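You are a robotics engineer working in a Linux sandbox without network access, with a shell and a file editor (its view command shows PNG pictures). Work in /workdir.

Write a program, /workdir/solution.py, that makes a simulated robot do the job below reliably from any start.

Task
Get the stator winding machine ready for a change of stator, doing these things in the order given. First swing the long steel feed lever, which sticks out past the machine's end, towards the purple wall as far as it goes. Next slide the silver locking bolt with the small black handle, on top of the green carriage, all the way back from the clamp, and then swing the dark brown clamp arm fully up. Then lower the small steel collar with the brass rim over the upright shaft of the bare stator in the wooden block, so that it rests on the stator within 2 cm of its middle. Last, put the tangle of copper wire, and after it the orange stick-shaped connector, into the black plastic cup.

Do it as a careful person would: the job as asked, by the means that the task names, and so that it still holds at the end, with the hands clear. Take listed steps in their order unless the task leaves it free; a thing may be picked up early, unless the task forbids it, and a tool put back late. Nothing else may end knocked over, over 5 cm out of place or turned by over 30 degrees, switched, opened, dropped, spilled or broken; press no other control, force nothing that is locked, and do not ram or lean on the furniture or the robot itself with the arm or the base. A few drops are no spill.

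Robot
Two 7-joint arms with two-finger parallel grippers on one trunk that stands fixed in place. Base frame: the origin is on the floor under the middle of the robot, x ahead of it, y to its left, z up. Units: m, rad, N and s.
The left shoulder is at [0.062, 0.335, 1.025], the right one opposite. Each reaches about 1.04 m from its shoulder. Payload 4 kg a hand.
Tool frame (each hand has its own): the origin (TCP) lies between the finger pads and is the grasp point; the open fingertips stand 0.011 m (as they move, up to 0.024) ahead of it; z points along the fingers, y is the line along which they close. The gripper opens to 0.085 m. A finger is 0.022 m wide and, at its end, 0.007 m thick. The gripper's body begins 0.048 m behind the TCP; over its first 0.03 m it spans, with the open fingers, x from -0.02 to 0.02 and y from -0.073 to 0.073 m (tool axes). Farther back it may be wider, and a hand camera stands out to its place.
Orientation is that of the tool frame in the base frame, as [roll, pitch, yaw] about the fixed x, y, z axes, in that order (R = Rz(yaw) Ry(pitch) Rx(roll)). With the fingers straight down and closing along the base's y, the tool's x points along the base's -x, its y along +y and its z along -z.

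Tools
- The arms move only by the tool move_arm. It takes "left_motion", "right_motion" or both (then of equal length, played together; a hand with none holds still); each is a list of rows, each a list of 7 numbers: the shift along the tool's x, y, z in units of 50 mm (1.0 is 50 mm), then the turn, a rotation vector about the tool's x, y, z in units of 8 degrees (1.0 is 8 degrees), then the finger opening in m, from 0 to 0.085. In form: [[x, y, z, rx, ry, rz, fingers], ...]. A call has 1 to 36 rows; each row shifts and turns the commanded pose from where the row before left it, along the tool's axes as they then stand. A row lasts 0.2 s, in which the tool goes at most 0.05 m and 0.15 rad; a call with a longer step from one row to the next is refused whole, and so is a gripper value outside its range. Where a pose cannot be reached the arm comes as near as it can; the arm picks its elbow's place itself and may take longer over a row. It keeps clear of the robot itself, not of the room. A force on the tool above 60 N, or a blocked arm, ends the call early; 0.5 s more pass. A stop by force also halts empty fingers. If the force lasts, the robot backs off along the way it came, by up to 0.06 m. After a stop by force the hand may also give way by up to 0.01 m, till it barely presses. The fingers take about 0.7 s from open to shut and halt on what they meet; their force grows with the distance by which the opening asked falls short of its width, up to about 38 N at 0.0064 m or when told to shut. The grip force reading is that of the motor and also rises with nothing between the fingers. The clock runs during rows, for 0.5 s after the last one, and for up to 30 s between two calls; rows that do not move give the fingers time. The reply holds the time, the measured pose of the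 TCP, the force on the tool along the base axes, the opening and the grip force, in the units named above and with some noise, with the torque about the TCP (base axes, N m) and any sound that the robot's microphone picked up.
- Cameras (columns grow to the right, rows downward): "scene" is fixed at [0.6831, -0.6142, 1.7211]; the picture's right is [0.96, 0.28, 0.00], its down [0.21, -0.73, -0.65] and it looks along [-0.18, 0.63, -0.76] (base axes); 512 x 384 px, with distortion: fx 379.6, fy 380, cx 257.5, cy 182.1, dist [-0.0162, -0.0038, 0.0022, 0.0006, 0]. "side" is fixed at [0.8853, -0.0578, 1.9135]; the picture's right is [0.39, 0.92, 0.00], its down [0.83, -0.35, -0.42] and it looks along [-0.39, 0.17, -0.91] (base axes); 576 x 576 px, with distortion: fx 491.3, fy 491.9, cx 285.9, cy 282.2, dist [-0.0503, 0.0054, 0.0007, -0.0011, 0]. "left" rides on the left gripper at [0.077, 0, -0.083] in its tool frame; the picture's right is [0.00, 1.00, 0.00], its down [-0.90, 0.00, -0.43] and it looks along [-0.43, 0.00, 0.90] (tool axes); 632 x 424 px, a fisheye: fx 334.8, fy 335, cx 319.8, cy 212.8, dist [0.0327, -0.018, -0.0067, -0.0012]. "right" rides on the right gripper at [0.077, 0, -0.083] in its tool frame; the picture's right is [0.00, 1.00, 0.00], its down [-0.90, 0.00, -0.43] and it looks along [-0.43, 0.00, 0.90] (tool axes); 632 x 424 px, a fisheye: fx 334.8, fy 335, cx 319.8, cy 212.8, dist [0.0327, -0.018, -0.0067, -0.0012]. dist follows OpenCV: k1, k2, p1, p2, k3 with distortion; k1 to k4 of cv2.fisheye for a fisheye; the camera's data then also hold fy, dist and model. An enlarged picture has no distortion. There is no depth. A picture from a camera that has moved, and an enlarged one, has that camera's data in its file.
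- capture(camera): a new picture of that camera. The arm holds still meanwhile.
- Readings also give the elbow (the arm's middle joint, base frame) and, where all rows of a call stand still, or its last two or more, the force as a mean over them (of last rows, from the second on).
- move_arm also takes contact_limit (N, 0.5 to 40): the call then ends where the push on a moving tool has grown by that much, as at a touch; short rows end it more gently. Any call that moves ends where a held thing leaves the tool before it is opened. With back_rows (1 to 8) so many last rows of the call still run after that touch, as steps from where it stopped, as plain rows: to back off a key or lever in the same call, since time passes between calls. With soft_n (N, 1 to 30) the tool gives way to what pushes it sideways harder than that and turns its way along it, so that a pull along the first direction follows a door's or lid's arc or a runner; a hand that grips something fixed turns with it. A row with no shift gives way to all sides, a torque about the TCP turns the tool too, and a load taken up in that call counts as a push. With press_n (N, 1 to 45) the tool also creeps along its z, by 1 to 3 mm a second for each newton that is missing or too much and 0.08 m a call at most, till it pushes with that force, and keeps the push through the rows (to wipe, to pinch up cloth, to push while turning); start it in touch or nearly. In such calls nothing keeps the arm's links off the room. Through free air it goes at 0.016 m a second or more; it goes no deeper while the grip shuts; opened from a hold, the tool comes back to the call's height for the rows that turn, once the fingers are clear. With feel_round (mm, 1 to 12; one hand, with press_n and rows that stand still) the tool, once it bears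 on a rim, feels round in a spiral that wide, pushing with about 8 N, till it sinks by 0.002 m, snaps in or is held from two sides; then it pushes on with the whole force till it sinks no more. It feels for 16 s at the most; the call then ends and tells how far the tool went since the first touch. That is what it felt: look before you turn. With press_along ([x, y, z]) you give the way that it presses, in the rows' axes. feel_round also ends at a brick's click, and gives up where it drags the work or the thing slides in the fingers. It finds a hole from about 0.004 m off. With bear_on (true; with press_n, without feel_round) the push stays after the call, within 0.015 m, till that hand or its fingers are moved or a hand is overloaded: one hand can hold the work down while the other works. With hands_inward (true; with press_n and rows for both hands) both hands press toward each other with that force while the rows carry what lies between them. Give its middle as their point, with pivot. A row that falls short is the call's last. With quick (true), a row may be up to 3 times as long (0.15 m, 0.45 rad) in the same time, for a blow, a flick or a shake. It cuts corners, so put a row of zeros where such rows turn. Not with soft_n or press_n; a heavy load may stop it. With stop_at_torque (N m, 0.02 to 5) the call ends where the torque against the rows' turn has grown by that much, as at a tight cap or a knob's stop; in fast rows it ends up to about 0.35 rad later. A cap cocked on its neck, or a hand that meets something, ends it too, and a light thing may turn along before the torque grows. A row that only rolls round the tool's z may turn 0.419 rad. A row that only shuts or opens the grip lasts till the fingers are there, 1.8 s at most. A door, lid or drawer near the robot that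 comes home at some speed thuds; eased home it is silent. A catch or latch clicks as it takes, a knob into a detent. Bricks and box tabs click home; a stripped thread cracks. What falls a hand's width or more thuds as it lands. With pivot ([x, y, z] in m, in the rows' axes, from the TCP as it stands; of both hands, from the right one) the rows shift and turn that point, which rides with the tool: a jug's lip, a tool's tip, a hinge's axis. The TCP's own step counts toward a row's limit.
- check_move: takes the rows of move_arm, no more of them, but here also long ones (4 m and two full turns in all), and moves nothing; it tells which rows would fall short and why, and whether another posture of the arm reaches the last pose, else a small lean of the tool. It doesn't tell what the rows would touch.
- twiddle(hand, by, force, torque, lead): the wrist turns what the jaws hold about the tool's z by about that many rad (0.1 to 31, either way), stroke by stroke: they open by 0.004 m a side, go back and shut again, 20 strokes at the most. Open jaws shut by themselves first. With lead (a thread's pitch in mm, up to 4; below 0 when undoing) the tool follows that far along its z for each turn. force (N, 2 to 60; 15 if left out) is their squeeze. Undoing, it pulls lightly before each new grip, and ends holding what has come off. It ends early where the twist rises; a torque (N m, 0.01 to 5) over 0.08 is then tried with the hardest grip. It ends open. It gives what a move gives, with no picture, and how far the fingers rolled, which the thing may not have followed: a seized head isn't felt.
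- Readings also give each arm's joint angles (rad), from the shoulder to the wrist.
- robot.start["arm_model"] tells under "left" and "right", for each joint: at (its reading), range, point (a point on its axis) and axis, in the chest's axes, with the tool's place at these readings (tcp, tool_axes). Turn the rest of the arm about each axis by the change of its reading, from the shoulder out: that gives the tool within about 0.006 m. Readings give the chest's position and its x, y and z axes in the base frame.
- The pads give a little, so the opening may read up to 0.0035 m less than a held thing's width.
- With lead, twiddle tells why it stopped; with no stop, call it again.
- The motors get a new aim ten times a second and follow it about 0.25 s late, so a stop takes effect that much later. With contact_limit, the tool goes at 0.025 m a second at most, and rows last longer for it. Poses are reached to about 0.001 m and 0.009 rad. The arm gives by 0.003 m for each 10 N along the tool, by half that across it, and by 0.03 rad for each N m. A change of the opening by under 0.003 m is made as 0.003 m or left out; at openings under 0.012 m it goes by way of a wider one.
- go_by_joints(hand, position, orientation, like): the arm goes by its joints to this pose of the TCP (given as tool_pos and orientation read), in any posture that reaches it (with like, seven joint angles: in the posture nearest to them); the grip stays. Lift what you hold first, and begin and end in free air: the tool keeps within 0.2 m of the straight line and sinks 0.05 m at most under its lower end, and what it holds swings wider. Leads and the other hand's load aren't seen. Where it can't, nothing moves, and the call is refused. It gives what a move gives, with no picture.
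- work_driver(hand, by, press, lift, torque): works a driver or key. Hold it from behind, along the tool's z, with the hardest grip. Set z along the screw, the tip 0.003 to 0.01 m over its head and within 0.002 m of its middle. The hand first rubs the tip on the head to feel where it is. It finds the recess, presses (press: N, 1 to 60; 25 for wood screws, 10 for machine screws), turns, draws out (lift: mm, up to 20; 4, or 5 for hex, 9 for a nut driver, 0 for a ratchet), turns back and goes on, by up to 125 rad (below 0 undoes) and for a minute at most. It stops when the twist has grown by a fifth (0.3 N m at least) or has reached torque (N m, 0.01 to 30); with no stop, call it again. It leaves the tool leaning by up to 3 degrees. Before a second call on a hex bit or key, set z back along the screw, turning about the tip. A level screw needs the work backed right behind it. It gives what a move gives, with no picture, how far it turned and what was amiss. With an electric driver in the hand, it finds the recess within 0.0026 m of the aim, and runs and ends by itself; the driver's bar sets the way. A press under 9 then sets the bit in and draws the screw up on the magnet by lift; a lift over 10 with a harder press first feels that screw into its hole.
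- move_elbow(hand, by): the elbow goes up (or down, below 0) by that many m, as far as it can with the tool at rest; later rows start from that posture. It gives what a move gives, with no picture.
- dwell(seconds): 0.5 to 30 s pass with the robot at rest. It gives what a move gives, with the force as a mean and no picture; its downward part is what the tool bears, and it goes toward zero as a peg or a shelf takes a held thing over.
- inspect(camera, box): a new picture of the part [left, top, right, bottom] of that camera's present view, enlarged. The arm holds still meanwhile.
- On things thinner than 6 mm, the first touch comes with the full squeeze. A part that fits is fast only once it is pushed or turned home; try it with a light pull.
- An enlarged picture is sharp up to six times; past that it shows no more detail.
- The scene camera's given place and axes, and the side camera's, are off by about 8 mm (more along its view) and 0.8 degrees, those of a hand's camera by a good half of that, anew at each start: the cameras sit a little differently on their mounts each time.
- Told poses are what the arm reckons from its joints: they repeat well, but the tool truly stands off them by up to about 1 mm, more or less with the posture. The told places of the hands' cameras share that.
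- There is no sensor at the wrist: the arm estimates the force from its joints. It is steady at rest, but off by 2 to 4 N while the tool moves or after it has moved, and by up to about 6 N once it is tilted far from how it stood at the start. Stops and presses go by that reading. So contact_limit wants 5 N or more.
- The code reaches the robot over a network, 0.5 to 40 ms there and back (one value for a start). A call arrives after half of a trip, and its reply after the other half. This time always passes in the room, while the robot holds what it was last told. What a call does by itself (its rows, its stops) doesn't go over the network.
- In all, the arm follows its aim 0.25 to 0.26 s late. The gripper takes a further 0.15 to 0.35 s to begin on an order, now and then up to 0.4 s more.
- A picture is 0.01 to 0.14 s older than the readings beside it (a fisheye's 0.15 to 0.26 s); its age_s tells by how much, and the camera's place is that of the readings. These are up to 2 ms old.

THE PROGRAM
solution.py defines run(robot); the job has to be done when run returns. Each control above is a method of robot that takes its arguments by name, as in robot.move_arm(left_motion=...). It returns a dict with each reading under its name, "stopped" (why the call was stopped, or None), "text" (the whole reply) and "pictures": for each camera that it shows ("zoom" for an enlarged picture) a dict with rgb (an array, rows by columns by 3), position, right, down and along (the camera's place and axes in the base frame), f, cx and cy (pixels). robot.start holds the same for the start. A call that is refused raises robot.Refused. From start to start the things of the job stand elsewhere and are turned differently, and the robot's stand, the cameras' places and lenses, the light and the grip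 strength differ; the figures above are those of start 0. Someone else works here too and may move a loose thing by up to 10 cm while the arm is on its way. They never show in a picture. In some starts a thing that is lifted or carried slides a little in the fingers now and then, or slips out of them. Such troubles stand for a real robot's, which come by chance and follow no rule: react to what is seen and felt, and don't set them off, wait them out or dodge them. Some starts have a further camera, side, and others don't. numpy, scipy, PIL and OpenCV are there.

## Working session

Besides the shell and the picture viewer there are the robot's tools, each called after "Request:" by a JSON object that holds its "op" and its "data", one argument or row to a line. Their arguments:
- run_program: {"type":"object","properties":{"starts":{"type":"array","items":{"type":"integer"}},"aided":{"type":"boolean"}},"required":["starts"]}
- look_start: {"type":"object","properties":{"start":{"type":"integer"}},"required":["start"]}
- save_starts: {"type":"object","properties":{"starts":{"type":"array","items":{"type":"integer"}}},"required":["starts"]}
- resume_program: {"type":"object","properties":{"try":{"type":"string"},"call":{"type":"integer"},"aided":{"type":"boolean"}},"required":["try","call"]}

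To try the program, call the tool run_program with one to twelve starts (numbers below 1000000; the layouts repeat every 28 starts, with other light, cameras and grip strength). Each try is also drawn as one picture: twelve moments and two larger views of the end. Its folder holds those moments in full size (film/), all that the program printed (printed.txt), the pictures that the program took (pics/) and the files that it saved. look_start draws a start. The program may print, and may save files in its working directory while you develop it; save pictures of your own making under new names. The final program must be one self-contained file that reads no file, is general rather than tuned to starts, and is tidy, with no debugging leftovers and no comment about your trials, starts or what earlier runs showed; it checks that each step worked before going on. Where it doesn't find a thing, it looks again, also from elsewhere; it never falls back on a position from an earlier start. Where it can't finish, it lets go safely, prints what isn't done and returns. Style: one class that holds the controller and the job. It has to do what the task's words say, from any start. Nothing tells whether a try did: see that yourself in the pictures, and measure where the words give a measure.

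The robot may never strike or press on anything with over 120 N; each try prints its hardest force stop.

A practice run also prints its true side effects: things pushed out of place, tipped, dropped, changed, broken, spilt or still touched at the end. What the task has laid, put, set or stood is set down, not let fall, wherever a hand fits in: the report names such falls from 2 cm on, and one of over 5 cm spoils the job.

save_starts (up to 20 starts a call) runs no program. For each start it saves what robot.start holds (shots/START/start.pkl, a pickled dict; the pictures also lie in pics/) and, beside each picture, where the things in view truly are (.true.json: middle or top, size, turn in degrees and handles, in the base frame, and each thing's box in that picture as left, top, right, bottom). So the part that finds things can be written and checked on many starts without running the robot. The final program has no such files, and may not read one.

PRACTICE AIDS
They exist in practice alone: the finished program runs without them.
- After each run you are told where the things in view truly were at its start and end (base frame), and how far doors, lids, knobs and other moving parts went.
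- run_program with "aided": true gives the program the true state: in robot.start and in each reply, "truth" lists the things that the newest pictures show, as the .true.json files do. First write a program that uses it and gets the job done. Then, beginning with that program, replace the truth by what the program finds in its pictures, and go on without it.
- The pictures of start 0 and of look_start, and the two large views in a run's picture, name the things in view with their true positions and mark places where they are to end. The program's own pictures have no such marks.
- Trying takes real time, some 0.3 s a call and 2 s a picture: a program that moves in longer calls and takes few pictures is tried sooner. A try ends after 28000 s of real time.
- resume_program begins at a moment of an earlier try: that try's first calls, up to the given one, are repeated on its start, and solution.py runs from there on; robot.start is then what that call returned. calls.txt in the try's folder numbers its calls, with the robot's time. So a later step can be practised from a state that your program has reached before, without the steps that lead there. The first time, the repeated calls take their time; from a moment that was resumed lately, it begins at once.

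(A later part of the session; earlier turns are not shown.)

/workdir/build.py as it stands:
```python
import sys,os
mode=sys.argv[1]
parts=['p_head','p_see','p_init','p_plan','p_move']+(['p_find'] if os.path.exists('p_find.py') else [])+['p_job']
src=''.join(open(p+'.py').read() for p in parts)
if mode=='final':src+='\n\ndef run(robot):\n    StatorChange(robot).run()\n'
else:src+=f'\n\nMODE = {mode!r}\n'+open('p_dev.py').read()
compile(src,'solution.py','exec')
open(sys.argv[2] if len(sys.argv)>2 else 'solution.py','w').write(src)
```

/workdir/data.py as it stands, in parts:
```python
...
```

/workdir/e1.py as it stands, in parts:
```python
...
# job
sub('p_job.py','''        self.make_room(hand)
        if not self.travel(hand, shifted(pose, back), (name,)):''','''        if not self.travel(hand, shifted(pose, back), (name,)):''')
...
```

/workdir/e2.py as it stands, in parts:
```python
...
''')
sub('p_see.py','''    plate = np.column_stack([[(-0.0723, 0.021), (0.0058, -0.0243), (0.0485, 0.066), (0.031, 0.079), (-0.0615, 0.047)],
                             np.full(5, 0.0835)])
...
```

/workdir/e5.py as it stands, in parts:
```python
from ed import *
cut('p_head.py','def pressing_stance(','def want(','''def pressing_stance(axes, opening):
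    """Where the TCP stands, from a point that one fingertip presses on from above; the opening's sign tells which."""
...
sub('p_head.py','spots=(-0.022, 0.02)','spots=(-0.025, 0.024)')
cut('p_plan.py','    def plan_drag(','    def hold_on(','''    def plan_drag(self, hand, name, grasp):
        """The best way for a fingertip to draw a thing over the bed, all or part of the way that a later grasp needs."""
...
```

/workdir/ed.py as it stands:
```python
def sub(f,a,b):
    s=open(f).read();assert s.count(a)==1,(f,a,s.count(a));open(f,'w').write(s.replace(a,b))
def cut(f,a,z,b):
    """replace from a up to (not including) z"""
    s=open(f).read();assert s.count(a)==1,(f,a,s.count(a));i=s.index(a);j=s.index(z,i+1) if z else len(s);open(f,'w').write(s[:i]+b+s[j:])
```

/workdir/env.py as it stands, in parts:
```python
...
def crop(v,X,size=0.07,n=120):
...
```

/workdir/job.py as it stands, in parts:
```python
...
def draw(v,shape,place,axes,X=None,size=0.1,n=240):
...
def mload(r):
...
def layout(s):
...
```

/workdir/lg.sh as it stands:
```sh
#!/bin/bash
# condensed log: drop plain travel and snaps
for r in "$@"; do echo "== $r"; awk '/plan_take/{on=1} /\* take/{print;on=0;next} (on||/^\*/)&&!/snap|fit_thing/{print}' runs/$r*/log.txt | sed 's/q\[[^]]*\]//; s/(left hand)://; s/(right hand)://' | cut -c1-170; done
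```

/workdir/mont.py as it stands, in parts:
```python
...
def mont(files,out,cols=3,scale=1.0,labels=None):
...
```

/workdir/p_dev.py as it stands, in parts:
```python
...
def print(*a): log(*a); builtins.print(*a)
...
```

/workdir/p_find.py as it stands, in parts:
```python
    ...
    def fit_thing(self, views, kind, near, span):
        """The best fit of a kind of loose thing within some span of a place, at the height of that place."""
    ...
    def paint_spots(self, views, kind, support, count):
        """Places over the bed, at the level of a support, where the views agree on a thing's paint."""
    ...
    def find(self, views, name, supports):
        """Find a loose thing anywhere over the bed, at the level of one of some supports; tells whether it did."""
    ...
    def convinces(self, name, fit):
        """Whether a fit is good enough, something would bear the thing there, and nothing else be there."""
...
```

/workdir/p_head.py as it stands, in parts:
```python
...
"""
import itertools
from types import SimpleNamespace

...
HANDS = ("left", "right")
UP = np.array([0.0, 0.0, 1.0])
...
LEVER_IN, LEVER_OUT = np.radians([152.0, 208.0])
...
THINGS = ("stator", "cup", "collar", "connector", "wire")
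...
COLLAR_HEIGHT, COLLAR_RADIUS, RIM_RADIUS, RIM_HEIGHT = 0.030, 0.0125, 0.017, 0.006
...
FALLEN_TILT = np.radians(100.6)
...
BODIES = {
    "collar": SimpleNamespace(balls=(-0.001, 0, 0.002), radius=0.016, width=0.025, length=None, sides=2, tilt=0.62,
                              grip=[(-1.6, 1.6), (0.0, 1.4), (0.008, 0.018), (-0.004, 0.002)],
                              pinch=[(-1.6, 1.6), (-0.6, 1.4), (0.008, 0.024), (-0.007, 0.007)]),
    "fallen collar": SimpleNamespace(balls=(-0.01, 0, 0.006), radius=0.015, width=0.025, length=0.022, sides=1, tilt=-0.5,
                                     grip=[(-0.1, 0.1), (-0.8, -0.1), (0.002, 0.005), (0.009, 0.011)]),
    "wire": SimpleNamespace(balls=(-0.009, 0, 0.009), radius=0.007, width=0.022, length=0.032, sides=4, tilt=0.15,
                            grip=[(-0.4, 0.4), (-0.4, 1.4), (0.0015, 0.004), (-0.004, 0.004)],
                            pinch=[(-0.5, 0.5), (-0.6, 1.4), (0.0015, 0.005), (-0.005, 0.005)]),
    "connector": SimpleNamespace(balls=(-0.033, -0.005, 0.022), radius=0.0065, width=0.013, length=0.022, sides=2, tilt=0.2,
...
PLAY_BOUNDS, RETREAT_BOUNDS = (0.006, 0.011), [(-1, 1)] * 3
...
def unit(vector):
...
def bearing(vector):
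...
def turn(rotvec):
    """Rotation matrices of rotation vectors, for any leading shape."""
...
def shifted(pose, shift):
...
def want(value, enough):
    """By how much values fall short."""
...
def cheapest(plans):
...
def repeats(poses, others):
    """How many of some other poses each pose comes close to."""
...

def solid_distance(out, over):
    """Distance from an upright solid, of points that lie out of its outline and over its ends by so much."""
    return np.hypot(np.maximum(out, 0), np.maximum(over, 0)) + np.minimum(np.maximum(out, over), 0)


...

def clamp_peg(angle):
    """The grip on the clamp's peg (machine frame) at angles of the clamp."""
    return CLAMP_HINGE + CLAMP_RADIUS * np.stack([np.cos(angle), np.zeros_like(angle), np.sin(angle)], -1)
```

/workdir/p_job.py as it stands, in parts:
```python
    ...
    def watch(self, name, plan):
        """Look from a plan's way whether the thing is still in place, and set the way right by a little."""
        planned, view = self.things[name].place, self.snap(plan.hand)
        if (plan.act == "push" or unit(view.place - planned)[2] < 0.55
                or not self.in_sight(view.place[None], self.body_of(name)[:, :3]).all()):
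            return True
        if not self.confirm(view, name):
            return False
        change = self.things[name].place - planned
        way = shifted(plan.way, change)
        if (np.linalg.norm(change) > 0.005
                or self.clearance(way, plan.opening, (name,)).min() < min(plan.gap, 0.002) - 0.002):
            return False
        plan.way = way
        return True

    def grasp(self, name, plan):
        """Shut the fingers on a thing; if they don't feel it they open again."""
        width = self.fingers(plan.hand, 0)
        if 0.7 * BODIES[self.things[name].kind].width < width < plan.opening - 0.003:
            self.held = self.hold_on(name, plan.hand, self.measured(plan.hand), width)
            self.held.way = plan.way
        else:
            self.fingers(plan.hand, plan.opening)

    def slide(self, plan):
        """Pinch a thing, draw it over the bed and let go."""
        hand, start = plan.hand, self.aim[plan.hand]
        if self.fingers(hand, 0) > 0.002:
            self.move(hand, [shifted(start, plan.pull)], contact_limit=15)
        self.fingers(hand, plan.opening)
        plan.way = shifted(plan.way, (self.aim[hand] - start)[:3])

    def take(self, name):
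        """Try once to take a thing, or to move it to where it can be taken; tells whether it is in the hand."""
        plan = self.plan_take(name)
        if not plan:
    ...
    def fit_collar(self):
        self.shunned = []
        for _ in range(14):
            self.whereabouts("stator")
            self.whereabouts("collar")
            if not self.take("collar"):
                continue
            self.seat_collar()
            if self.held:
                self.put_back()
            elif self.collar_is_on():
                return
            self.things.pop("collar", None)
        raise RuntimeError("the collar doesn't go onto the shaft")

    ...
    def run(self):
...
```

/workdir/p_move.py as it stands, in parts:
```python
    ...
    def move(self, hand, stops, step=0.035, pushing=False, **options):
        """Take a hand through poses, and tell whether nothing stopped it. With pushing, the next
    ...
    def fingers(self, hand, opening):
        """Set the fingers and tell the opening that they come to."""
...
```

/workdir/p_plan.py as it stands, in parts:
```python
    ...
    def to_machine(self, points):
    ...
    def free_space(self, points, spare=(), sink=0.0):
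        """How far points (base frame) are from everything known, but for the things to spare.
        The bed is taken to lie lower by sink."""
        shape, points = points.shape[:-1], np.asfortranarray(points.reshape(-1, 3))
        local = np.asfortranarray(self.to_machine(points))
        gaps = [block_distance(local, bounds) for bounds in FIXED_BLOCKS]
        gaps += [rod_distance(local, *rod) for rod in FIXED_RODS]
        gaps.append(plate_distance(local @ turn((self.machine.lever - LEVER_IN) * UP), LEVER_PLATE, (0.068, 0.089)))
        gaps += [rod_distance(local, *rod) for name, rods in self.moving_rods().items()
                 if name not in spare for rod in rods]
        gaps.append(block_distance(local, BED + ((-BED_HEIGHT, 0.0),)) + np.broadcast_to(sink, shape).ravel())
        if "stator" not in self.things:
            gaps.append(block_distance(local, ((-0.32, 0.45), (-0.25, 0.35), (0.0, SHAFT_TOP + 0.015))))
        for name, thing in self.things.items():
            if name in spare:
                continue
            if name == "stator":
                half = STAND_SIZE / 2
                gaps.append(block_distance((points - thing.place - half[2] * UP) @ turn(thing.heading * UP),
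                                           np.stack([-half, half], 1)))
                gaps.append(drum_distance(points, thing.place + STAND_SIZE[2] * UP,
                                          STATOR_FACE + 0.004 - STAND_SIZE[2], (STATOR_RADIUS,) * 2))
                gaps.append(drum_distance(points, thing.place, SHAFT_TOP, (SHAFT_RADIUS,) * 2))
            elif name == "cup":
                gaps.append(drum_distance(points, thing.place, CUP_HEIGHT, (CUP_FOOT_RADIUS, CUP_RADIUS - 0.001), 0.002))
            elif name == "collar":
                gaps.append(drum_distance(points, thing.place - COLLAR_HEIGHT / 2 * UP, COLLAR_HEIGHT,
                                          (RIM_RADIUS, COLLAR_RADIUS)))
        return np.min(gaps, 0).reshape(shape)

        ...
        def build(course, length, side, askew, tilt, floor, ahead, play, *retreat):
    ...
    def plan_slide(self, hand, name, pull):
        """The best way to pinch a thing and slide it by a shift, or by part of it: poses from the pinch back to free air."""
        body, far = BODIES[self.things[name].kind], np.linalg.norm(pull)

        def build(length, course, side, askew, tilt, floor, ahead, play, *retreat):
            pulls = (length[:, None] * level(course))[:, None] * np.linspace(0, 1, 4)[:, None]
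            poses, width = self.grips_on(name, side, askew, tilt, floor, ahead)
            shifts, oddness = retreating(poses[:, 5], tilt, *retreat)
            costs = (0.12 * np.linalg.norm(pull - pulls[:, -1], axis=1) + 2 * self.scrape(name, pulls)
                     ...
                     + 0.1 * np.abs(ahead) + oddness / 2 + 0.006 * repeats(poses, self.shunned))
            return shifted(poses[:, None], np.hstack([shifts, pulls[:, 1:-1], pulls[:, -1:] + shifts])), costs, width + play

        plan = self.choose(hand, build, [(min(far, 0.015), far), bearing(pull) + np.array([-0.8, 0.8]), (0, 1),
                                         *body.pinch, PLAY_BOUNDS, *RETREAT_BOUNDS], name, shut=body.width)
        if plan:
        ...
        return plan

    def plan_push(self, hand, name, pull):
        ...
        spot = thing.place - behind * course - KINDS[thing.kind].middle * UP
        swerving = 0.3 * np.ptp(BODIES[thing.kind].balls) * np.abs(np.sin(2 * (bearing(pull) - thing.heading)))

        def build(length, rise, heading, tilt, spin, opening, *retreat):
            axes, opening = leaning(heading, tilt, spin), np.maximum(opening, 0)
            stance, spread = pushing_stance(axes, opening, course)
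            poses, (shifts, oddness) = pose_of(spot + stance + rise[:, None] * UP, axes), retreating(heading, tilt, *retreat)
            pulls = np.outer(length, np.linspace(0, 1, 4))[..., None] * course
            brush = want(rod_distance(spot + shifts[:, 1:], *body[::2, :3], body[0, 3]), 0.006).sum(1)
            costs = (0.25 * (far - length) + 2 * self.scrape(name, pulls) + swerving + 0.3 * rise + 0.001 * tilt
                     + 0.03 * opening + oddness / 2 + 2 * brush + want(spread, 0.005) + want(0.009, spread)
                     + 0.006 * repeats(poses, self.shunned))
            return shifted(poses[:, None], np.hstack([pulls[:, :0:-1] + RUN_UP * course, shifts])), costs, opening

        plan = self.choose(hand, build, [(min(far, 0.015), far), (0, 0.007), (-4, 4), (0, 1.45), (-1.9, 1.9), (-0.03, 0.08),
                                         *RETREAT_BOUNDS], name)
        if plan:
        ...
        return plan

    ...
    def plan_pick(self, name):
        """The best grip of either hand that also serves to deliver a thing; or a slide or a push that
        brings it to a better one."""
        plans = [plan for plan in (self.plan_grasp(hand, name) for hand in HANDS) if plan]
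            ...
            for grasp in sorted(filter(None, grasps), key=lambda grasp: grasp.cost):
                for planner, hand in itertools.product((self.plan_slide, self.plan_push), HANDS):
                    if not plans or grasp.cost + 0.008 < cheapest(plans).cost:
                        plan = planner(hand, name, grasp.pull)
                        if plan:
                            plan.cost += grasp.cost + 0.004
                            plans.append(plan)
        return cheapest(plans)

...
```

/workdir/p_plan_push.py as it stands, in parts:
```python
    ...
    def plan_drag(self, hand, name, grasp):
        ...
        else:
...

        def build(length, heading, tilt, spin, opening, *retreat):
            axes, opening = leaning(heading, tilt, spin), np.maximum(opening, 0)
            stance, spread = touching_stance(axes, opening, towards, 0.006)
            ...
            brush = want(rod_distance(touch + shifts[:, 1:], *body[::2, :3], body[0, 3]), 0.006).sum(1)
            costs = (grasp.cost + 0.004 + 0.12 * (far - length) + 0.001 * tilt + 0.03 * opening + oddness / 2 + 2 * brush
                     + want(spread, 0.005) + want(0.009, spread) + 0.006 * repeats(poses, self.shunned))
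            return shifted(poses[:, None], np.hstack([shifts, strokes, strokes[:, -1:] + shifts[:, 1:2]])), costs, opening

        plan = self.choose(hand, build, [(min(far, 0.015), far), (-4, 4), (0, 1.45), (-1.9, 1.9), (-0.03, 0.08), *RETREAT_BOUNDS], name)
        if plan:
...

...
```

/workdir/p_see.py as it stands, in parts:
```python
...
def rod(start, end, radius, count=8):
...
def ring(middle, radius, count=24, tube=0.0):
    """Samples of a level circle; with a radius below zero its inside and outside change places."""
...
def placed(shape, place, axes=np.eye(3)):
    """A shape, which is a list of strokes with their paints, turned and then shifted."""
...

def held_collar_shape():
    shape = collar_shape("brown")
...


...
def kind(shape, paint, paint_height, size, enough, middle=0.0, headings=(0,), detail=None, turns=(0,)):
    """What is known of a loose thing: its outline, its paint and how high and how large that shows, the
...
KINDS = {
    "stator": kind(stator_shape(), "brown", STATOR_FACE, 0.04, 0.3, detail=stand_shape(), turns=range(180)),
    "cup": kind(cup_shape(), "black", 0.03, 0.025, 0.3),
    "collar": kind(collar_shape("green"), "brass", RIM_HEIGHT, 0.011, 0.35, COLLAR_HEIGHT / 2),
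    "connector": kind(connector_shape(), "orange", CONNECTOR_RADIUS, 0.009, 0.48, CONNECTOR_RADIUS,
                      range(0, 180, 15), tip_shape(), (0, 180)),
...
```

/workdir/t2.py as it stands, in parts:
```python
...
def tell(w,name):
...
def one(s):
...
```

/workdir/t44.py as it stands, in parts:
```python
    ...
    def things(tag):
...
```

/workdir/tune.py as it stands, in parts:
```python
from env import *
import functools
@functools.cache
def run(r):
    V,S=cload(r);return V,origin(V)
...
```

```bash
cd /workdir && f=runs/029_start41/solution.py; awk '/def plan_drag/,/def hold_on/' $f; awk '/    def drag/,/def take/' $f; for s in 41 42 50; do awk '/plan_take wire/{on=1} /plan_take conn/{on=0} on' runs/029_start$s/log.txt | grep -v "snap\|fit_thing" | awk '/plan_take/{p=1} /\* take/{print;p=0;next} p||/find/' | sed 's/q\[[^]]*\]//; s/(left hand)://' | grep -B3 -A6 "\* drag"| cut -c1-160; done
```

```text
    def plan_drag(self, hand, name):
        """The best way for a hand's shut fingers to draw a thing over the bed to where it can well be gripped."""
        thing = self.things[name]
        body, top = BODIES[thing.kind], 2 * KINDS[thing.kind].middle

        def build(course, length, heading, tilt, ahead, side, grip_askew, grip_tilt, *retreat):
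            pull, axes = length[:, None] * level(course), leaning(heading, tilt)
            poses = pose_of(thing.place - top / 2 * UP + pad_stance(axes, 0, np.full(len(axes), top), top + 0.001)
                            + ahead[:, None] * level(thing.heading), axes)
            grips, widths, costs = self.grips(name, side, grip_askew, grip_tilt, body.bounds[2][0] + 0 * side, 0 * side)
            grips = shifted(grips, pull)
            shifts, oddness = retreating(heading, tilt, *retreat)
            inside = -block_distance(self.to_machine(np.vstack([thing.place, thing.place + pull])), BED + ((-1, 1),))
            costs += (cramp(self.clearance(grips, widths + 0.011, (name,))) + want(self.reach(hand, grips), 0.005)
                      + 0.004 + 0.04 * length + 0.002 * np.abs(tilt) + 0.1 * np.abs(ahead) + oddness / 2
                      + 3 * self.scrape(name, pull[:, None] * np.linspace(0, 1, 7)[:, None])
                      + 3 * want(inside[1:], min(inside[0], 0.022)) + 0.006 * repeats(poses, self.shunned))
            shifts = np.hstack([pull[:, None] * [[1], [0.5]], pull[:, None] + 0.01 * UP, shifts])
            return shifted(poses[:, None], shifts), costs, np.zeros(len(poses))

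        spots = (min(0, body.balls[0] + 0.01), max(0, body.balls[2] - 0.005) * (name == "connector"))
        plan = self.choose(hand, build, [(-4, 4), (0.01, 0.1), (-3.1, 3.1), (-0.3, 1.4), spots, (0, 1),
                                         *body.bounds[:2], *RETREAT_BOUNDS], name)
        if plan:
            plan.pull, plan.way = plan.way[0, :3] - plan.way[3, :3], plan.way[3:]
        return plan

    def hold_on(self, name, hand, pose, width):
    def drag(self, name, plan):
        """Set the shut fingers on a thing and draw it over the bed."""
        hand = plan.hand
        self.fingers(hand, 0)
        if self.move(hand, plan.way[-2:0:-1], contact_limit=10):
            self.move(hand, [plan.way[0], shifted(plan.way[0], -0.006 * UP)], contact_limit=6)
        if self.state["stopped"] and np.linalg.norm(self.aim[hand][:3] - plan.way[0, :3]) < 0.006:
            self.move(hand, [shifted(self.aim[hand], plan.pull)], step=0.004)
            self.things[name].place = self.things[name].place + plan.pull
            self.move(hand, [shifted(self.aim[hand], 0.008 * UP)])
            self.move(hand, [shifted(plan.way[0], 0.008 * UP)])
        self.move(hand, plan.way[1:])

    def take(self, name):
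  [130] t272 l n1 [0.6715, 0.2368, 0.8924] F[0.5, 1.4, -1.7] o0.0 g25.4    
  [131] t273 l n1 [0.6817, 0.2447, 0.8935] F[-1.3, 1.4, -0.6] o0.0 g25.0    
  [132] t274 l n4 [0.6452, 0.2486, 0.9558] F[-0.8, 2.1, -0.6] o0.0 g24.1    
* drag wire None   
* take wire False   
* plan_take wire <left [0.671, 0.239, 0.877, 0.111, -0.102, -0.743] o0.032 gap7.0 c0.8 pullNone>   
  [133] t280 l n3 [0.6456, 0.2486, 0.956] F[-1.0, 2.0, -0.3] o0.0366 g0.0    
  [134] t282 l n7 [0.6681, 0.2419, 0.9618] F[-1.5, 2.1, -0.6] o0.0366 g0.1    
* confirm wire True  TRUE [0.673, 0.238, 0.855] yaw-45.0 tilt0 err[ 0.5 -1.4  0.5] 
* watch wire True   
  [127] t275 l n1 [0.6354, 0.2696, 0.8922] F[-1.1, 1.1, -1.2] o0.0 g25.0    
  [128] t276 l n1 [0.6446, 0.2747, 0.8932] F[0.1, 1.4, 0.2] o0.0 g24.6    
  [129] t277 l n4 [0.6277, 0.2715, 0.9686] F[-0.8, -0.2, 1.4] o0.0 g24.7    
* drag wire None   
* take wire False   
* plan_take wire <left [0.634, 0.271, 0.877, 0.122, -0.091, -0.638] o0.033 gap7.0 c0.5 pullNone>   
  [130] t283 l n3 [0.6279, 0.2716, 0.9678] F[-0.5, -0.1, 1.6] o0.0369 g0.1    
  [131] t286 l n8 [0.6316, 0.2734, 0.9622] F[0.0, 0.1, 0.5] o0.0369 g0.0    
* confirm wire True  TRUE [0.635, 0.271, 0.855] yaw-45.0 tilt0 err[ 1.4 -1.3  0.5] 
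* watch wire True   
  [133] t278 l n3 [0.687, 0.2481, 0.9002] F[-0.7, -1.2, 1.1] o0.0 g28.2    
  [134] t280 l n2 [0.6873, 0.2486, 0.8847] F[-3.2, -1.2, 5.2] o0.0 g24.9    
  [135] t281 l n4 [0.6684, 0.2355, 0.9619] F[-1.6, -1.8, -1.2] o0.0 g28.3    
* drag wire None   
* take wire False   
* plan_take wire <left [0.685, 0.247, 0.886, -0.102, -0.033, 0.31] o0.000 gap7.0 c5.6 pull[-0.019  -0.0122  0.    ]>   
  [136] t291 l n3 [0.6685, 0.2356, 0.9617] F[-0.7, -2.9, -0.8] o0.0282 g0.1    
  [137] t292 l n3 [0.6583, 0.2393, 0.9635] F[-0.2, -3.5, -2.8] o0.0282 g0.1    
* confirm wire True  TRUE [0.687, 0.249, 0.855] yaw-45.0 tilt0 err[ 2.1 -0.7  0.5] 
* watch wire True   
--
  [144] t302 l n1 [0.6663, 0.2347, 0.8925] F[-1.4, -1.7, -0.9] o0.0 g28.1    
  [145] t303 l n1 [0.6847, 0.246, 0.8944] F[-2.5, -1.4, -1.4] o0.0 g28.2    
  [146] t304 l n4 [0.6588, 0.2395, 0.9629] F[-0.4, -2.8, -0.3] o0.0 g28.2    
* drag wire None   
* take wire False   
* plan_take wire <left [0.668, 0.238, 0.877, 0.113, -0.122, -0.822] o0.033 gap7.0 c0.7 pullNone>   
  [147] t309 l n3 [0.6588, 0.2394, 0.9632] F[-0.3, -0.9, -0.2] o0.0368 g0.0    
  [148] t313 l n14 [0.6635, 0.2418, 0.962] F[-1.8, -1.7, 0.0] o0.0368 g0.0    
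* confirm wire True  TRUE [0.67, 0.238, 0.855] yaw-45.0 tilt0 err[ 2.2 -2.6  0.5] 
* watch wire True   
```

```bash
cd /workdir && python3 - <<'E'
from ed import *
sub('p_head.py',"pinch=[(-0.5, 0.5), (-0.6, 1.4), (0.0015, 0.005), (-0.005, 0.005)]),","pinch=[(-0.8, 0.8), (-0.3, 1.2), (0.0105, 0.0105), (-0.002, 0.002)]),")
sub('p_plan.py',"def build(length, rise, heading","def build(length, heading")
sub('p_plan.py',"spot + stance + rise[:, None] * UP, axes","spot + stance, axes")
cut('p_plan.py',"        swerving = ","\n        def build(length, heading","")
sub('p_plan.py',"""+ swerving + 0.3 * rise + 0.001 * tilt
                     + 0.03 * opening + oddness / 2 + 2 * brush + want(spread, 0.005) + want(0.009, spread)
                     + 0.006 * repeats(poses, self.shunned))""","""+ 0.001 * tilt + 0.03 * opening + oddness / 2
                     + 2 * brush + want(spread, 0.005) + want(0.009, spread) + 0.006 * repeats(poses, self.shunned))""")
sub('p_plan.py',"far), (0, 0.007), (-4, 4)","far), (-4, 4)")
cut('p_plan.py',"                for planner, hand in","        return cheapest(plans)","""                if not plans or grasp.cost + 0.008 < cheapest(plans).cost:
                    for slide in filter(None, (self.plan_slide(hand, name, grasp.pull) for hand in HANDS)):
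                        slide.cost += grasp.cost + 0.004
                        plans.append(slide)
""")
sub('p_plan.py',"or a slide or a push that\n        brings it to a better one.","or a slide that leads to a better one.")
sub('p_plan.py',"""by part of it: poses from the pinch back to free air.\"\"\"
        body, far = BODIES[self.things[name].kind], np.linalg.norm(pull)""","""by part of it: poses from the pinch back
        to free air. The wire would squirt out of a poor pinch, so the shut fingers bear on it instead.\"\"\"
        body, far, pinching = BODIES[self.things[name].kind], np.linalg.norm(pull), name != "wire\"""")
sub('p_plan.py',"pulls[:, -1:] + shifts])), costs, width + play","pulls[:, -1:] + shifts])), costs, pinching * (width + play)")
sub('p_plan.py',"*body.pinch, PLAY_BOUNDS, *RETREAT_BOUNDS], name, shut=body.width)","*body.pinch, PLAY_BOUNDS, *RETREAT_BOUNDS], name, shut=pinching * body.width)")
cut('p_job.py','    def slide(self','        self.fingers(hand, plan.opening)\n        plan.way','''    def slide(self, plan):
        """Pinch a thing or bear on it, draw it over the bed and let go."""
        hand = plan.hand
        if plan.opening:
            felt = self.fingers(hand, 0) > 0.002
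        else:
            felt = not self.move(hand, [shifted(self.aim[hand], -0.006 * UP)], contact_limit=6)
        start = self.aim[hand]
        if felt:
            self.move(hand, [shifted(start, plan.pull)], step=0.004, contact_limit=15)
''')
sub('p_job.py','''if (plan.act == "push" or unit''','''if (plan.act == "push" or self.grip[plan.hand] < 0.015 or unit''')
E
cat > t46.py <<'E'
from t2 import *
import cProfile,pstats
w=layout(2);del w.things['collar']
cProfile.run("print(tell(w,'wire'))",'/tmp/prof');pstats.Stats('/tmp/prof').sort_stats('tottime').print_stats(16)
E
export OMP_NUM_THREADS=1 OPENBLAS_NUM_THREADS=1; python3 t46.py | cut -c1-150
```

```text
 | slide l h-90 t1 o0 g7 c11 [-17.  -2.] | wire l h-90 t9 o33 g7 c1 -> l h-64 t9 o32 g7 c0
Sat Dec 26 18:33:48 2026    /tmp/prof

         1196541 function calls (1196523 primitive calls) in 44.326 seconds

   Ordered by: internal time
   List reduced from 257 to 16 due to restriction <16>

   ncalls  tottime  percall  cumtime  percall filename:lineno(function)
   107466   11.961    0.000   11.961    0.000 {method 'reduce' of 'numpy.ufunc' objects}
    37332    9.133    0.000   16.661    0.000 <string>:283(block_distance)
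    14144    7.361    0.001   10.664    0.001 <string>:296(rod_distance)
     7072    1.678    0.000    1.678    0.000 <string>:278(solid_distance)
     1564    1.262    0.001   36.727    0.023 <string>:699(clearance)
     1768    1.142    0.001    3.441    0.002 <string>:289(plate_distance)
      204    0.949    0.005    1.569    0.008 <string>:209(pad_stance)
     1768    0.907    0.001   39.072    0.022 <string>:665(free_space)
     5304    0.661    0.000    2.783    0.001 <string>:302(drum_distance)
     8336    0.526    0.000    0.571    0.000 <string>:132(turn)
     1972    0.379    0.000    0.379    0.000 <string>:650(to_machine)
     5304    0.326    0.000    0.326    0.000 {built-in method numpy._core._multiarray_umath.interp}
     2042    0.281    0.000    0.643    0.000 <string>:143(axes_of)
   125886    0.240    0.000    0.240    0.000 {built-in method numpy.asarray}
```

```bash
cd /workdir && python3 - <<'E'
from ed import *
cut('p_head.py','def solid_distance(','def clamp_peg(','''def solid_distance(*outs):
    """Distance from a solid, of points that lie out of it by so much in each of its dimensions."""
    return np.sqrt(sum(np.maximum(out, 0) ** 2 for out in outs)) + np.minimum(functools.reduce(np.maximum, outs), 0)


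def beyond(values, low, high):
    return np.maximum(float(low) - values, values - float(high))


def block_distance(points, bounds):
    return solid_distance(*(beyond(points[..., axis], *limits) for axis, limits in enumerate(bounds)))


def plate_distance(points, corners, heights):
    """Distance from a level plate whose corners run anticlockwise."""
    outward = unit(np.roll(corners, -1, 0) - corners) @ [[0, -1], [1, 0]]
    outs = (x * points[..., 0] + y * points[..., 1] - edge
            for x, y, edge in np.column_stack([outward, (corners * outward).sum(1)]).tolist())
    return solid_distance(functools.reduce(np.maximum, outs), beyond(points[..., 2], *heights))


def rod_distance(points, start, end, radius):
    offsets, span = points - np.asarray(start, points.dtype), np.subtract(end, start, dtype=points.dtype)
    share = np.clip(offsets @ span / (span @ span), 0, 1)
    return np.sqrt(sum((offsets[..., axis] - share * span[axis]) ** 2 for axis in range(3))) - radius


def drum_distance(points, foot, height, radii, wall=None):
    """Distance from an upright drum with radii at its foot and its top, or from its wall."""
    x, y, rise = np.moveaxis(points - np.asarray(foot, points.dtype), -1, 0)
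    out = np.sqrt(x * x + y * y) - radii[0] - (radii[1] - radii[0]) * np.clip(rise / float(height), 0, 1)
    return solid_distance(np.abs(out) - wall / 2 if wall else out, beyond(rise, 0, height))


''')
sub('p_head.py',"import itertools\n","import functools\nimport itertools\n")
sub('p_head.py',"def solid_distance(",'''def seen_from(points, place, heading):
    """Many points in a level frame, stored so that distances from them are quick to reckon."""
    return (turn(-heading * UP).astype(np.float32) @ (points - np.float32(place)).T).T


def solid_distance(''')
sub('p_plan.py',"""        shape, points = points.shape[:-1], np.asfortranarray(points.reshape(-1, 3))
        local = np.asfortranarray(self.to_machine(points))
""","""        shape, points = points.shape[:-1], np.asfortranarray(points.reshape(-1, 3), np.float32)
        local = seen_from(points, self.machine.origin, bearing(self.machine.axes[:, 0]))
""")
sub('p_plan.py',"plate_distance(local @ turn((self.machine.lever - LEVER_IN) * UP),","plate_distance(seen_from(local, 0, self.machine.lever - LEVER_IN),")
sub('p_plan.py',"""block_distance((points - thing.place - half[2] * UP) @ turn(thing.heading * UP),
                                           np.stack([-half, half], 1)))""","""block_distance(seen_from(points, thing.place + half[2] * UP, thing.heading), zip(-half, half)))""")
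sub('p_plan.py',"return np.min(gaps, 0).reshape(shape)","return functools.reduce(np.minimum, gaps).reshape(shape)")
E
export OMP_NUM_THREADS=1 OPENBLAS_NUM_THREADS=1; python3 t46.py | cut -c1-150 | head -20
```

```text
 | slide l h-90 t1 o0 g7 c11 [-17.  -2.] | wire l h-90 t9 o33 g7 c1 -> l h-64 t9 o32 g7 c0
Sat Dec 26 18:34:32 2026    /tmp/prof

         1367833 function calls (1367815 primitive calls) in 18.842 seconds

   Ordered by: internal time
   List reduced from 259 to 16 due to restriction <16>

   ncalls  tottime  percall  cumtime  percall filename:lineno(function)
   170340    2.458    0.000    2.458    0.000 <string>:286(<genexpr>)
   118864    2.155    0.000    2.155    0.000 <string>:289(beyond)
    47940    1.287    0.000    1.563    0.000 {built-in method _functools.reduce}
     1564    1.271    0.001   13.903    0.009 <string>:705(clearance)
    44404    1.180    0.000    4.935    0.000 <string>:284(solid_distance)
    14144    1.004    0.000    2.388    0.000 <string>:305(rod_distance)
    58752    0.978    0.000    4.257    0.000 {built-in method builtins.sum}
      204    0.944    0.005    1.571    0.008 <string>:210(pad_stance)
     9818    0.835    0.000    0.835    0.000 {method 'reduce' of 'numpy.ufunc' objects}
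    56576    0.820    0.000    0.820    0.000 <string>:308(<genexpr>)
    10104    0.535    0.000    0.582    0.000 <string>:133(turn)
```

```bash
cd /workdir && python3 res.py 037_start58 "job.put_in_cup('wire')" && sed -i "s/for _ in range(14):/for _ in range(4):/" solution.py
```

```text
(no output)
```

Request:
{"op": "resume_program", "data": {
  "try": "037_start58",
  "call": 121,
  "aided": true
}}

```text
start 58: the program ran to its end; ended at 490 s after 115 calls; force stops 0; side effects: none; picture: runs/039_start58/film.png
truly, at the start (base frame, m): feed lever middle [0.6, -0.178, 0.932], turned to 56.0 degrees (shut 0.0, open 56.0); clamp locking bolt middle [0.876, 0.16, 1.04], slid to 0.055 (shut 0.0, open 0.055); shaft clamp middle [0.914, 0.208, 1.025], turned to -0.0 degrees (shut 0.0, open 115.0); shaft spacer collar middle [0.733, 0.096, 0.865], turned -45.0 degrees; bare stator middle [0.581, 0.001, 0.981], turned -45.0 degrees; copper wire wad middle [0.722, 0.213, 0.855], turned -45.0 degrees; canopy black top [0.669, 0.125, 0.854], turned -45.0 degrees; orange lead connector middle [0.609, -0.167, 0.856], turned -45.0 degrees; wooden stator stand middle [0.581, 0.001, 0.9], turned 45.0 degrees; fan canopy middle [0.669, 0.125, 0.87], turned -45.0 degrees
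truly, at the end (base frame, m): feed lever middle [0.673, -0.264, 0.932], turned to -0.0 degrees (shut 0.0, open 56.0); clamp locking bolt middle [0.788, 0.071, 1.04], slid to 0.0 (shut 0.0, open 0.055); shaft clamp middle [0.828, 0.122, 1.045], turned to 115.0 degrees (shut 0.0, open 115.0); shaft spacer collar middle [0.581, 0.001, 0.993], turned -55.0 degrees; bare stator middle [0.581, 0.001, 0.981], turned -45.0 degrees; copper wire wad middle [0.666, 0.125, 0.859], turned -14.0 degrees; canopy black top [0.669, 0.125, 0.854], turned -45.0 degrees; orange lead connector middle [0.609, -0.167, 0.856], turned -45.0 degrees
truly, parts that move: feed lever turns from 0 (shut) to 56 (open) degrees: 56 at the start, -0 to 56 on the way, -0 at the end; clamp locking bolt slides from 0 (shut) to 55 (open) mm: 55 at the start, 0 to 55 on the way, 0 at the end; shaft clamp turns from 0 (shut) to 115 (open) degrees: -0 at the start, -0 to 115 on the way, 115 at the end; stator slide slides from 0 (shut) to 70 (open) mm: -0 at the start, -0 to -0 on the way, -0 at the end; winding flyer turns from 0 (shut) to 360 (open) degrees: 0 at the start, 0 to 0 on the way, 0 at the end; green inch button slides from 0 (shut) to 4 (open) mm: -0 at the start, -0 to -0 on the way, -0 at the end
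origin [ 0.7157 -0.152   0.85  ]
```

```bash
cd /workdir && ./lg.sh 039; cat > t47.py <<'E'
from job import *
V,J=mload('037_start61');ims=[]
W=[v for v in V if 'shaft spacer collar' in v.T and v.T['shaft spacer collar']['tilt']>50]
print(len(W),W[0].T['shaft spacer collar'],J.to_machine(np.array(W[0].T['shaft spacer collar']['centre'])))
W.sort(key=lambda v:np.linalg.norm(v.place-v.T['shaft spacer collar']['centre']))
for v in W[:18]:ims.append(crop(v,np.array(v.T['shaft spacer collar']['centre']),0.07,160))
mont(ims,'v/a.png',6)
E
python3 t47.py
```

```text
== 039
* find wire True <w[0.7227 0.21   0.8555] h139 q1.29> TRUE [0.722, 0.213, 0.855] yaw-45.0 tilt0 err[ 0.7 -3.   0.5] 
* find wire True <w[0.7225 0.21   0.8555] h139 q1.29> TRUE [0.722, 0.213, 0.855] yaw-45.0 tilt0 err[ 0.5 -3.   0.5] 
* plan_take wire <left [0.721, 0.211, 0.885, 0.016, -0.014, -0.712] o0.000 gap7.0 c11.5 slide [-0.0131 -0.013   0.    ]>   
  [22] t313 l n3 [0.6746, 0.3099, 0.8601] F[1.1, 4.5, -0.1] o0.0277 g0.0    
  [23] t317 l n20 [0.7105, 0.2182, 0.9672] F[0.6, -1.2, 0.3] o0.0277 g0.0    
* confirm wire True  TRUE [0.722, 0.213, 0.855] yaw-45.0 tilt0 err[ 0.1 -2.6  0.5] 
* watch wire True   
  [26] t320 l n3 [0.7105, 0.2184, 0.967] F[0.7, -1.3, 0.2] o0.0 g21.7    
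  [27] t323 l n2 [0.7126, 0.2197, 0.9116] F[0.3, -0.5, -0.5] o0.0 g22.1    
* watch wire True   
  [30] t326 l n2 [0.7203, 0.2111, 0.8847] F[0.6, -0.4, 1.0] o0.0 g22.2    
  [31] t326 l n1 [0.7211, 0.2108, 0.8844] F[1.3, -0.6, 6.0] o0.0 g17.4    
  [32] t328 l n3 [0.7214, 0.2106, 0.8844] F[2.0, -0.6, 6.5] o0.0 g16.6    
* slide  None   
  [33] t330 l n7 [0.71, 0.2211, 0.9623] F[1.1, -1.7, -0.2] o0.0 g21.9    
* take wire False   
* find wire True <w[0.7217 0.211  0.8555] h130 q1.41> TRUE [0.721, 0.214, 0.855] yaw-45.0 tilt0 err[ 0.7 -3.   0.5] 
* find wire True <w[0.7214 0.211  0.8555] h131 q1.34> TRUE [0.721, 0.214, 0.855] yaw-45.0 tilt0 err[ 0.4 -3.   0.5] 
* plan_take wire <left [0.714, 0.22, 0.885, 0.566, -0.662, -0.863] o0.000 gap7.0 c10.6 slide [-0.0086 -0.014   0.    ]>   
  [55] t387 l n3 [0.6735, 0.3109, 0.8601] F[2.8, 4.7, 0.2] o0.0281 g0.1    
  [56] t390 l n12 [0.7002, 0.2362, 0.9666] F[2.0, 3.3, 0.4] o0.0281 g0.1    
* confirm wire True  TRUE [0.721, 0.214, 0.855] yaw-45.0 tilt0 err[ 0.4 -3.5  0.5] 
* watch wire True   
  [59] t393 l n3 [0.6996, 0.2356, 0.9671] F[1.6, 2.6, 0.3] o0.0 g21.7    
  [60] t395 l n2 [0.7086, 0.2247, 0.9142] F[1.5, 2.5, 0.5] o0.0 g21.7    
* watch wire True   
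  [63] t398 l n2 [0.7138, 0.2189, 0.8846] F[1.3, 3.2, 0.4] o0.0 g17.3    
  [64] t399 l n1 [0.714, 0.2191, 0.8846] F[1.3, 3.8, 0.8] o0.0 g16.5  stopped in row 1  the force on the tool changed by as much as w  
  [65] t401 l n5 [0.7054, 0.2043, 0.8845] F[1.7, 3.3, 0.3] o0.0 g16.8    
  [66] t402 l n3 [0.7057, 0.2047, 0.8845] F[1.6, 3.3, -0.1] o0.0 g21.8    
* slide  None   
  [67] t404 l n7 [0.6912, 0.2221, 0.9665] F[2.3, 2.5, 0.9] o0.0 g22.1    
* take wire False   
* find wire True <w[0.7139 0.1987 0.8555] h130 q1.41> TRUE [0.714, 0.201, 0.855] yaw-45.0 tilt0 err[-0.1 -2.3  0.5] 
* find wire True <w[0.7138 0.1985 0.8555] h131 q1.39> TRUE [0.714, 0.201, 0.855] yaw-45.0 tilt0 err[-0.2 -2.5  0.5] 
* plan_take wire <left [0.712, 0.2, 0.877, 0.099, -0.113, -0.852] o0.032 gap5.6 c3.1 lift [0. 0. 0.]>   
  [89] t445 l n3 [0.667, 0.3002, 0.8608] F[2.1, 3.7, 0.3] o0.037 g0.1    
  [90] t449 l n18 [0.7175, 0.1918, 0.962] F[0.4, -0.8, -0.3] o0.037 g0.0    
* confirm wire True  TRUE [0.714, 0.201, 0.855] yaw-45.0 tilt0 err[-0.1 -2.8  0.5] 
* watch wire True   
  [93] t452 l n3 [0.7176, 0.1923, 0.9622] F[0.4, -0.7, -0.4] o0.0327 g0.1    
  [94] t455 l n2 [0.7116, 0.2018, 0.9072] F[1.1, -0.1, 0.2] o0.0327 g0.1    
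* watch wire True   
  [97] t458 l n2 [0.7123, 0.1997, 0.8771] F[1.4, -0.2, 1.1] o0.0327 g0.1    
  [98] t459 l n3 [0.7123, 0.1995, 0.877] F[0.8, -0.7, 1.2] o0.0221 g26.7    
* grasp wire None   
  [99] t461 l n8 [0.7186, 0.1927, 0.961] F[1.1, -0.4, -0.5] o0.0221 g27.2    
* holding  True   
* take wire True   
* holding  True   
* confirm cup True  TRUE [0.669, 0.125, 0.87] yaw-45.0 tilt0 err[ -0.3  -1.4 -20. ] 
* holding  True   
* find wire True <w[0.668  0.1224 0.8605] h169 q1.13> TRUE [0.666, 0.125, 0.859] yaw-14.0 tilt0 err[ 2.  -2.6  1.5] 
32 {'name': 'shaft spacer collar', 'centre': [0.816, 0.096, 0.864], 'size': [0.034, 0.034, 0.03], 'yaw': -98.0, 'tilt': 101, 'foot_top_z': [0.84, 0.889]} [0.1953 0.1067 0.014 ]
```

View /workdir/v/a.png

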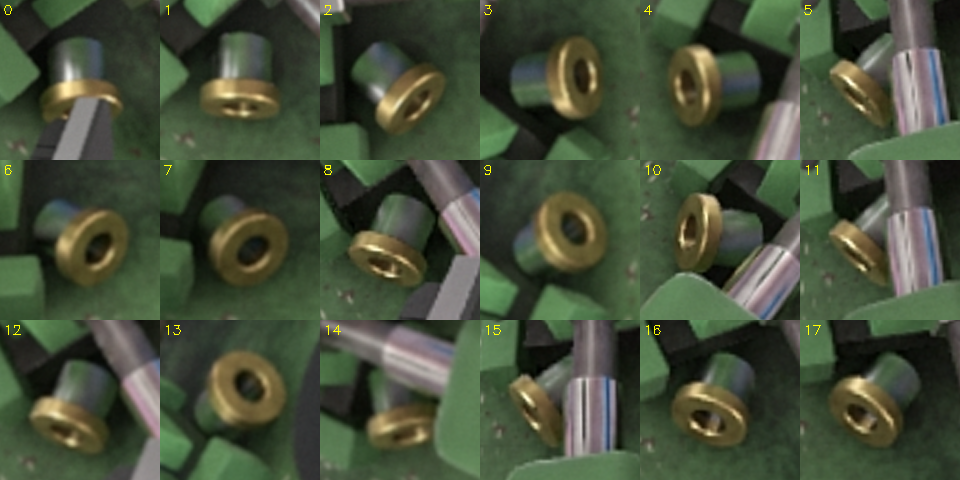

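```bash
cd /workdir && python3 - <<'E'
from ed import *
cut('p_job.py','    def slide(self','        self.fingers(hand, plan.opening)\n        plan.way','''    def slide(self, plan):
        """Pinch a thing or bear on it, draw it over the bed and let go."""
        hand = plan.hand
        if not plan.opening:
            self.move(hand, [shifted(self.aim[hand], -0.006 * UP)], contact_limit=6)
        start = self.aim[hand]
        if not plan.opening or self.fingers(hand, 0) > 0.002:
            self.move(hand, [shifted(start, plan.pull)], step=0.004, contact_limit=15)
''')
cut('p_head.py','    "fallen collar": Simple','    "wire": Simple','''    "fallen collar": SimpleNamespace(balls=(-0.004, 0, 0.003), radius=0.015, width=0.034, length=0.02, sides=1, tilt=-0.4,
                                     grip=[(-0.1, 0.1), (-0.8, 0.0), (0.002, 0.006), (0.007, 0.011)],
                                     pinch=[(-0.3, 0.3), (-0.8, 1.4), (0.002, 0.012), (-0.014, 0.008)]),
''')
sub('p_job.py',"if 0.7 * BODIES[","if 0.6 * BODIES[")
sub('p_see.py',"def held_collar_shape():",'''def fallen_collar_shape():
    rim = [ring((RIM_HEIGHT - COLLAR_HEIGHT) / 2 * UP, radius, 20, 0.0032) for radius in (0.0135, -0.0135)]
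    body = rod(-0.003 * UP, COLLAR_HEIGHT / 2 * UP, COLLAR_RADIUS, 6)
    return placed([("brass", None, np.vstack(rim)), (None, None, body)], 0, turn([0, FALLEN_TILT, 0]))


def held_collar_shape():''')
sub('p_see.py','''    "connector": kind(''','''    "fallen collar": kind(fallen_collar_shape(), "brass", 0.02, 0.016, 0.3, 0.014, range(0, 360, 15)),
    "connector": kind(''')
E
cat > t48.py <<'E'
from job import *
import time
V,J=mload('037_start61');J.things={}
S=[v for v in V if 'survey' in v.tag[:2]]
for n in THINGS:J.find(S,n,(0.0,))
print('upright',J.things['collar']);J.things.pop('collar')
W=[v for v in V if 'whereabouts:collar' in v.tag];X=np.array([0.816,0.096,0.864]);ims=[]
for k in range(0,len(W)-3,4):
    t=time.time();vs=W[k:k+4];F=[J.fit_thing(vs,'fallen collar',s,0.8*KINDS['fallen collar'].size) for s in J.paint_spots(vs,'fallen collar',0,8)];F.sort(key=lambda f:-f.quality)
    print(k,[(((f.place-X)*1e3).round()[:2].tolist(),round(np.degrees(f.heading)),round(f.quality,2),J.convinces('collar',f)) for f in F[:3]],'%.1fs'%(time.time()-t))
    if k<12:ims+=[draw(v,KINDS['fallen collar'].shape,F[0].place,turn(F[0].heading*UP),X,0.07,200) for v in vs]
mont(ims,'v/a.png',4)
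E
python3 t48.py | sed 's/np.float..//g; s/np.\(True\|False\)_/\1/g'
```

```text
upright namespace(kind='collar', place=array([0.7634, 0.1273, 0.865 ]), heading=(0.0), quality=(1.7409404686519079))
0 [([5.0, -4.0], -14, (1.66), True), ([-192.0, 28.0], 45, (0.96), False), ([-44.0, -218.0], 201, (0.76), False)] 2.5s
4 [([3.0, 1.0], -8, (1.79), True), ([-118.0, -24.0], 45, (1.12), True), ([177.0, -210.0], 229, (0.98), False)] 2.7s
8 [([4.0, -3.0], 345, (1.72), True), ([155.0, -188.0], 224, (0.89), False), ([-143.0, -39.0], 225, (0.76), False)] 2.6s
12 [([2.0, 1.0], 6, (1.64), True), ([201.0, -225.0], 233, (1.11), False), ([-138.0, -38.0], 223, (0.82), False)] 2.7s
16 [([1.0, 3.0], 348, (1.26), True), ([-198.0, -133.0], 318, (0.92), False), ([-209.0, -243.0], 75, (0.74), False)] 2.4s
20 [([1.0, 3.0], -1, (0.75), False), ([-213.0, -140.0], 313, (0.75), False), ([-110.0, -22.0], 328, (0.71), False)] 2.3s
24 [([-1.0, 0.0], 360, (1.28), True), ([212.0, -224.0], 41, (1.04), False), ([-113.0, -163.0], 72, (0.81), False)] 1.9s
28 [([2.0, 2.0], -3, (1.29), True), ([33.0, 268.0], 177, (0.86), False), ([337.0, 58.0], 121, (0.8), False)] 1.7s
```

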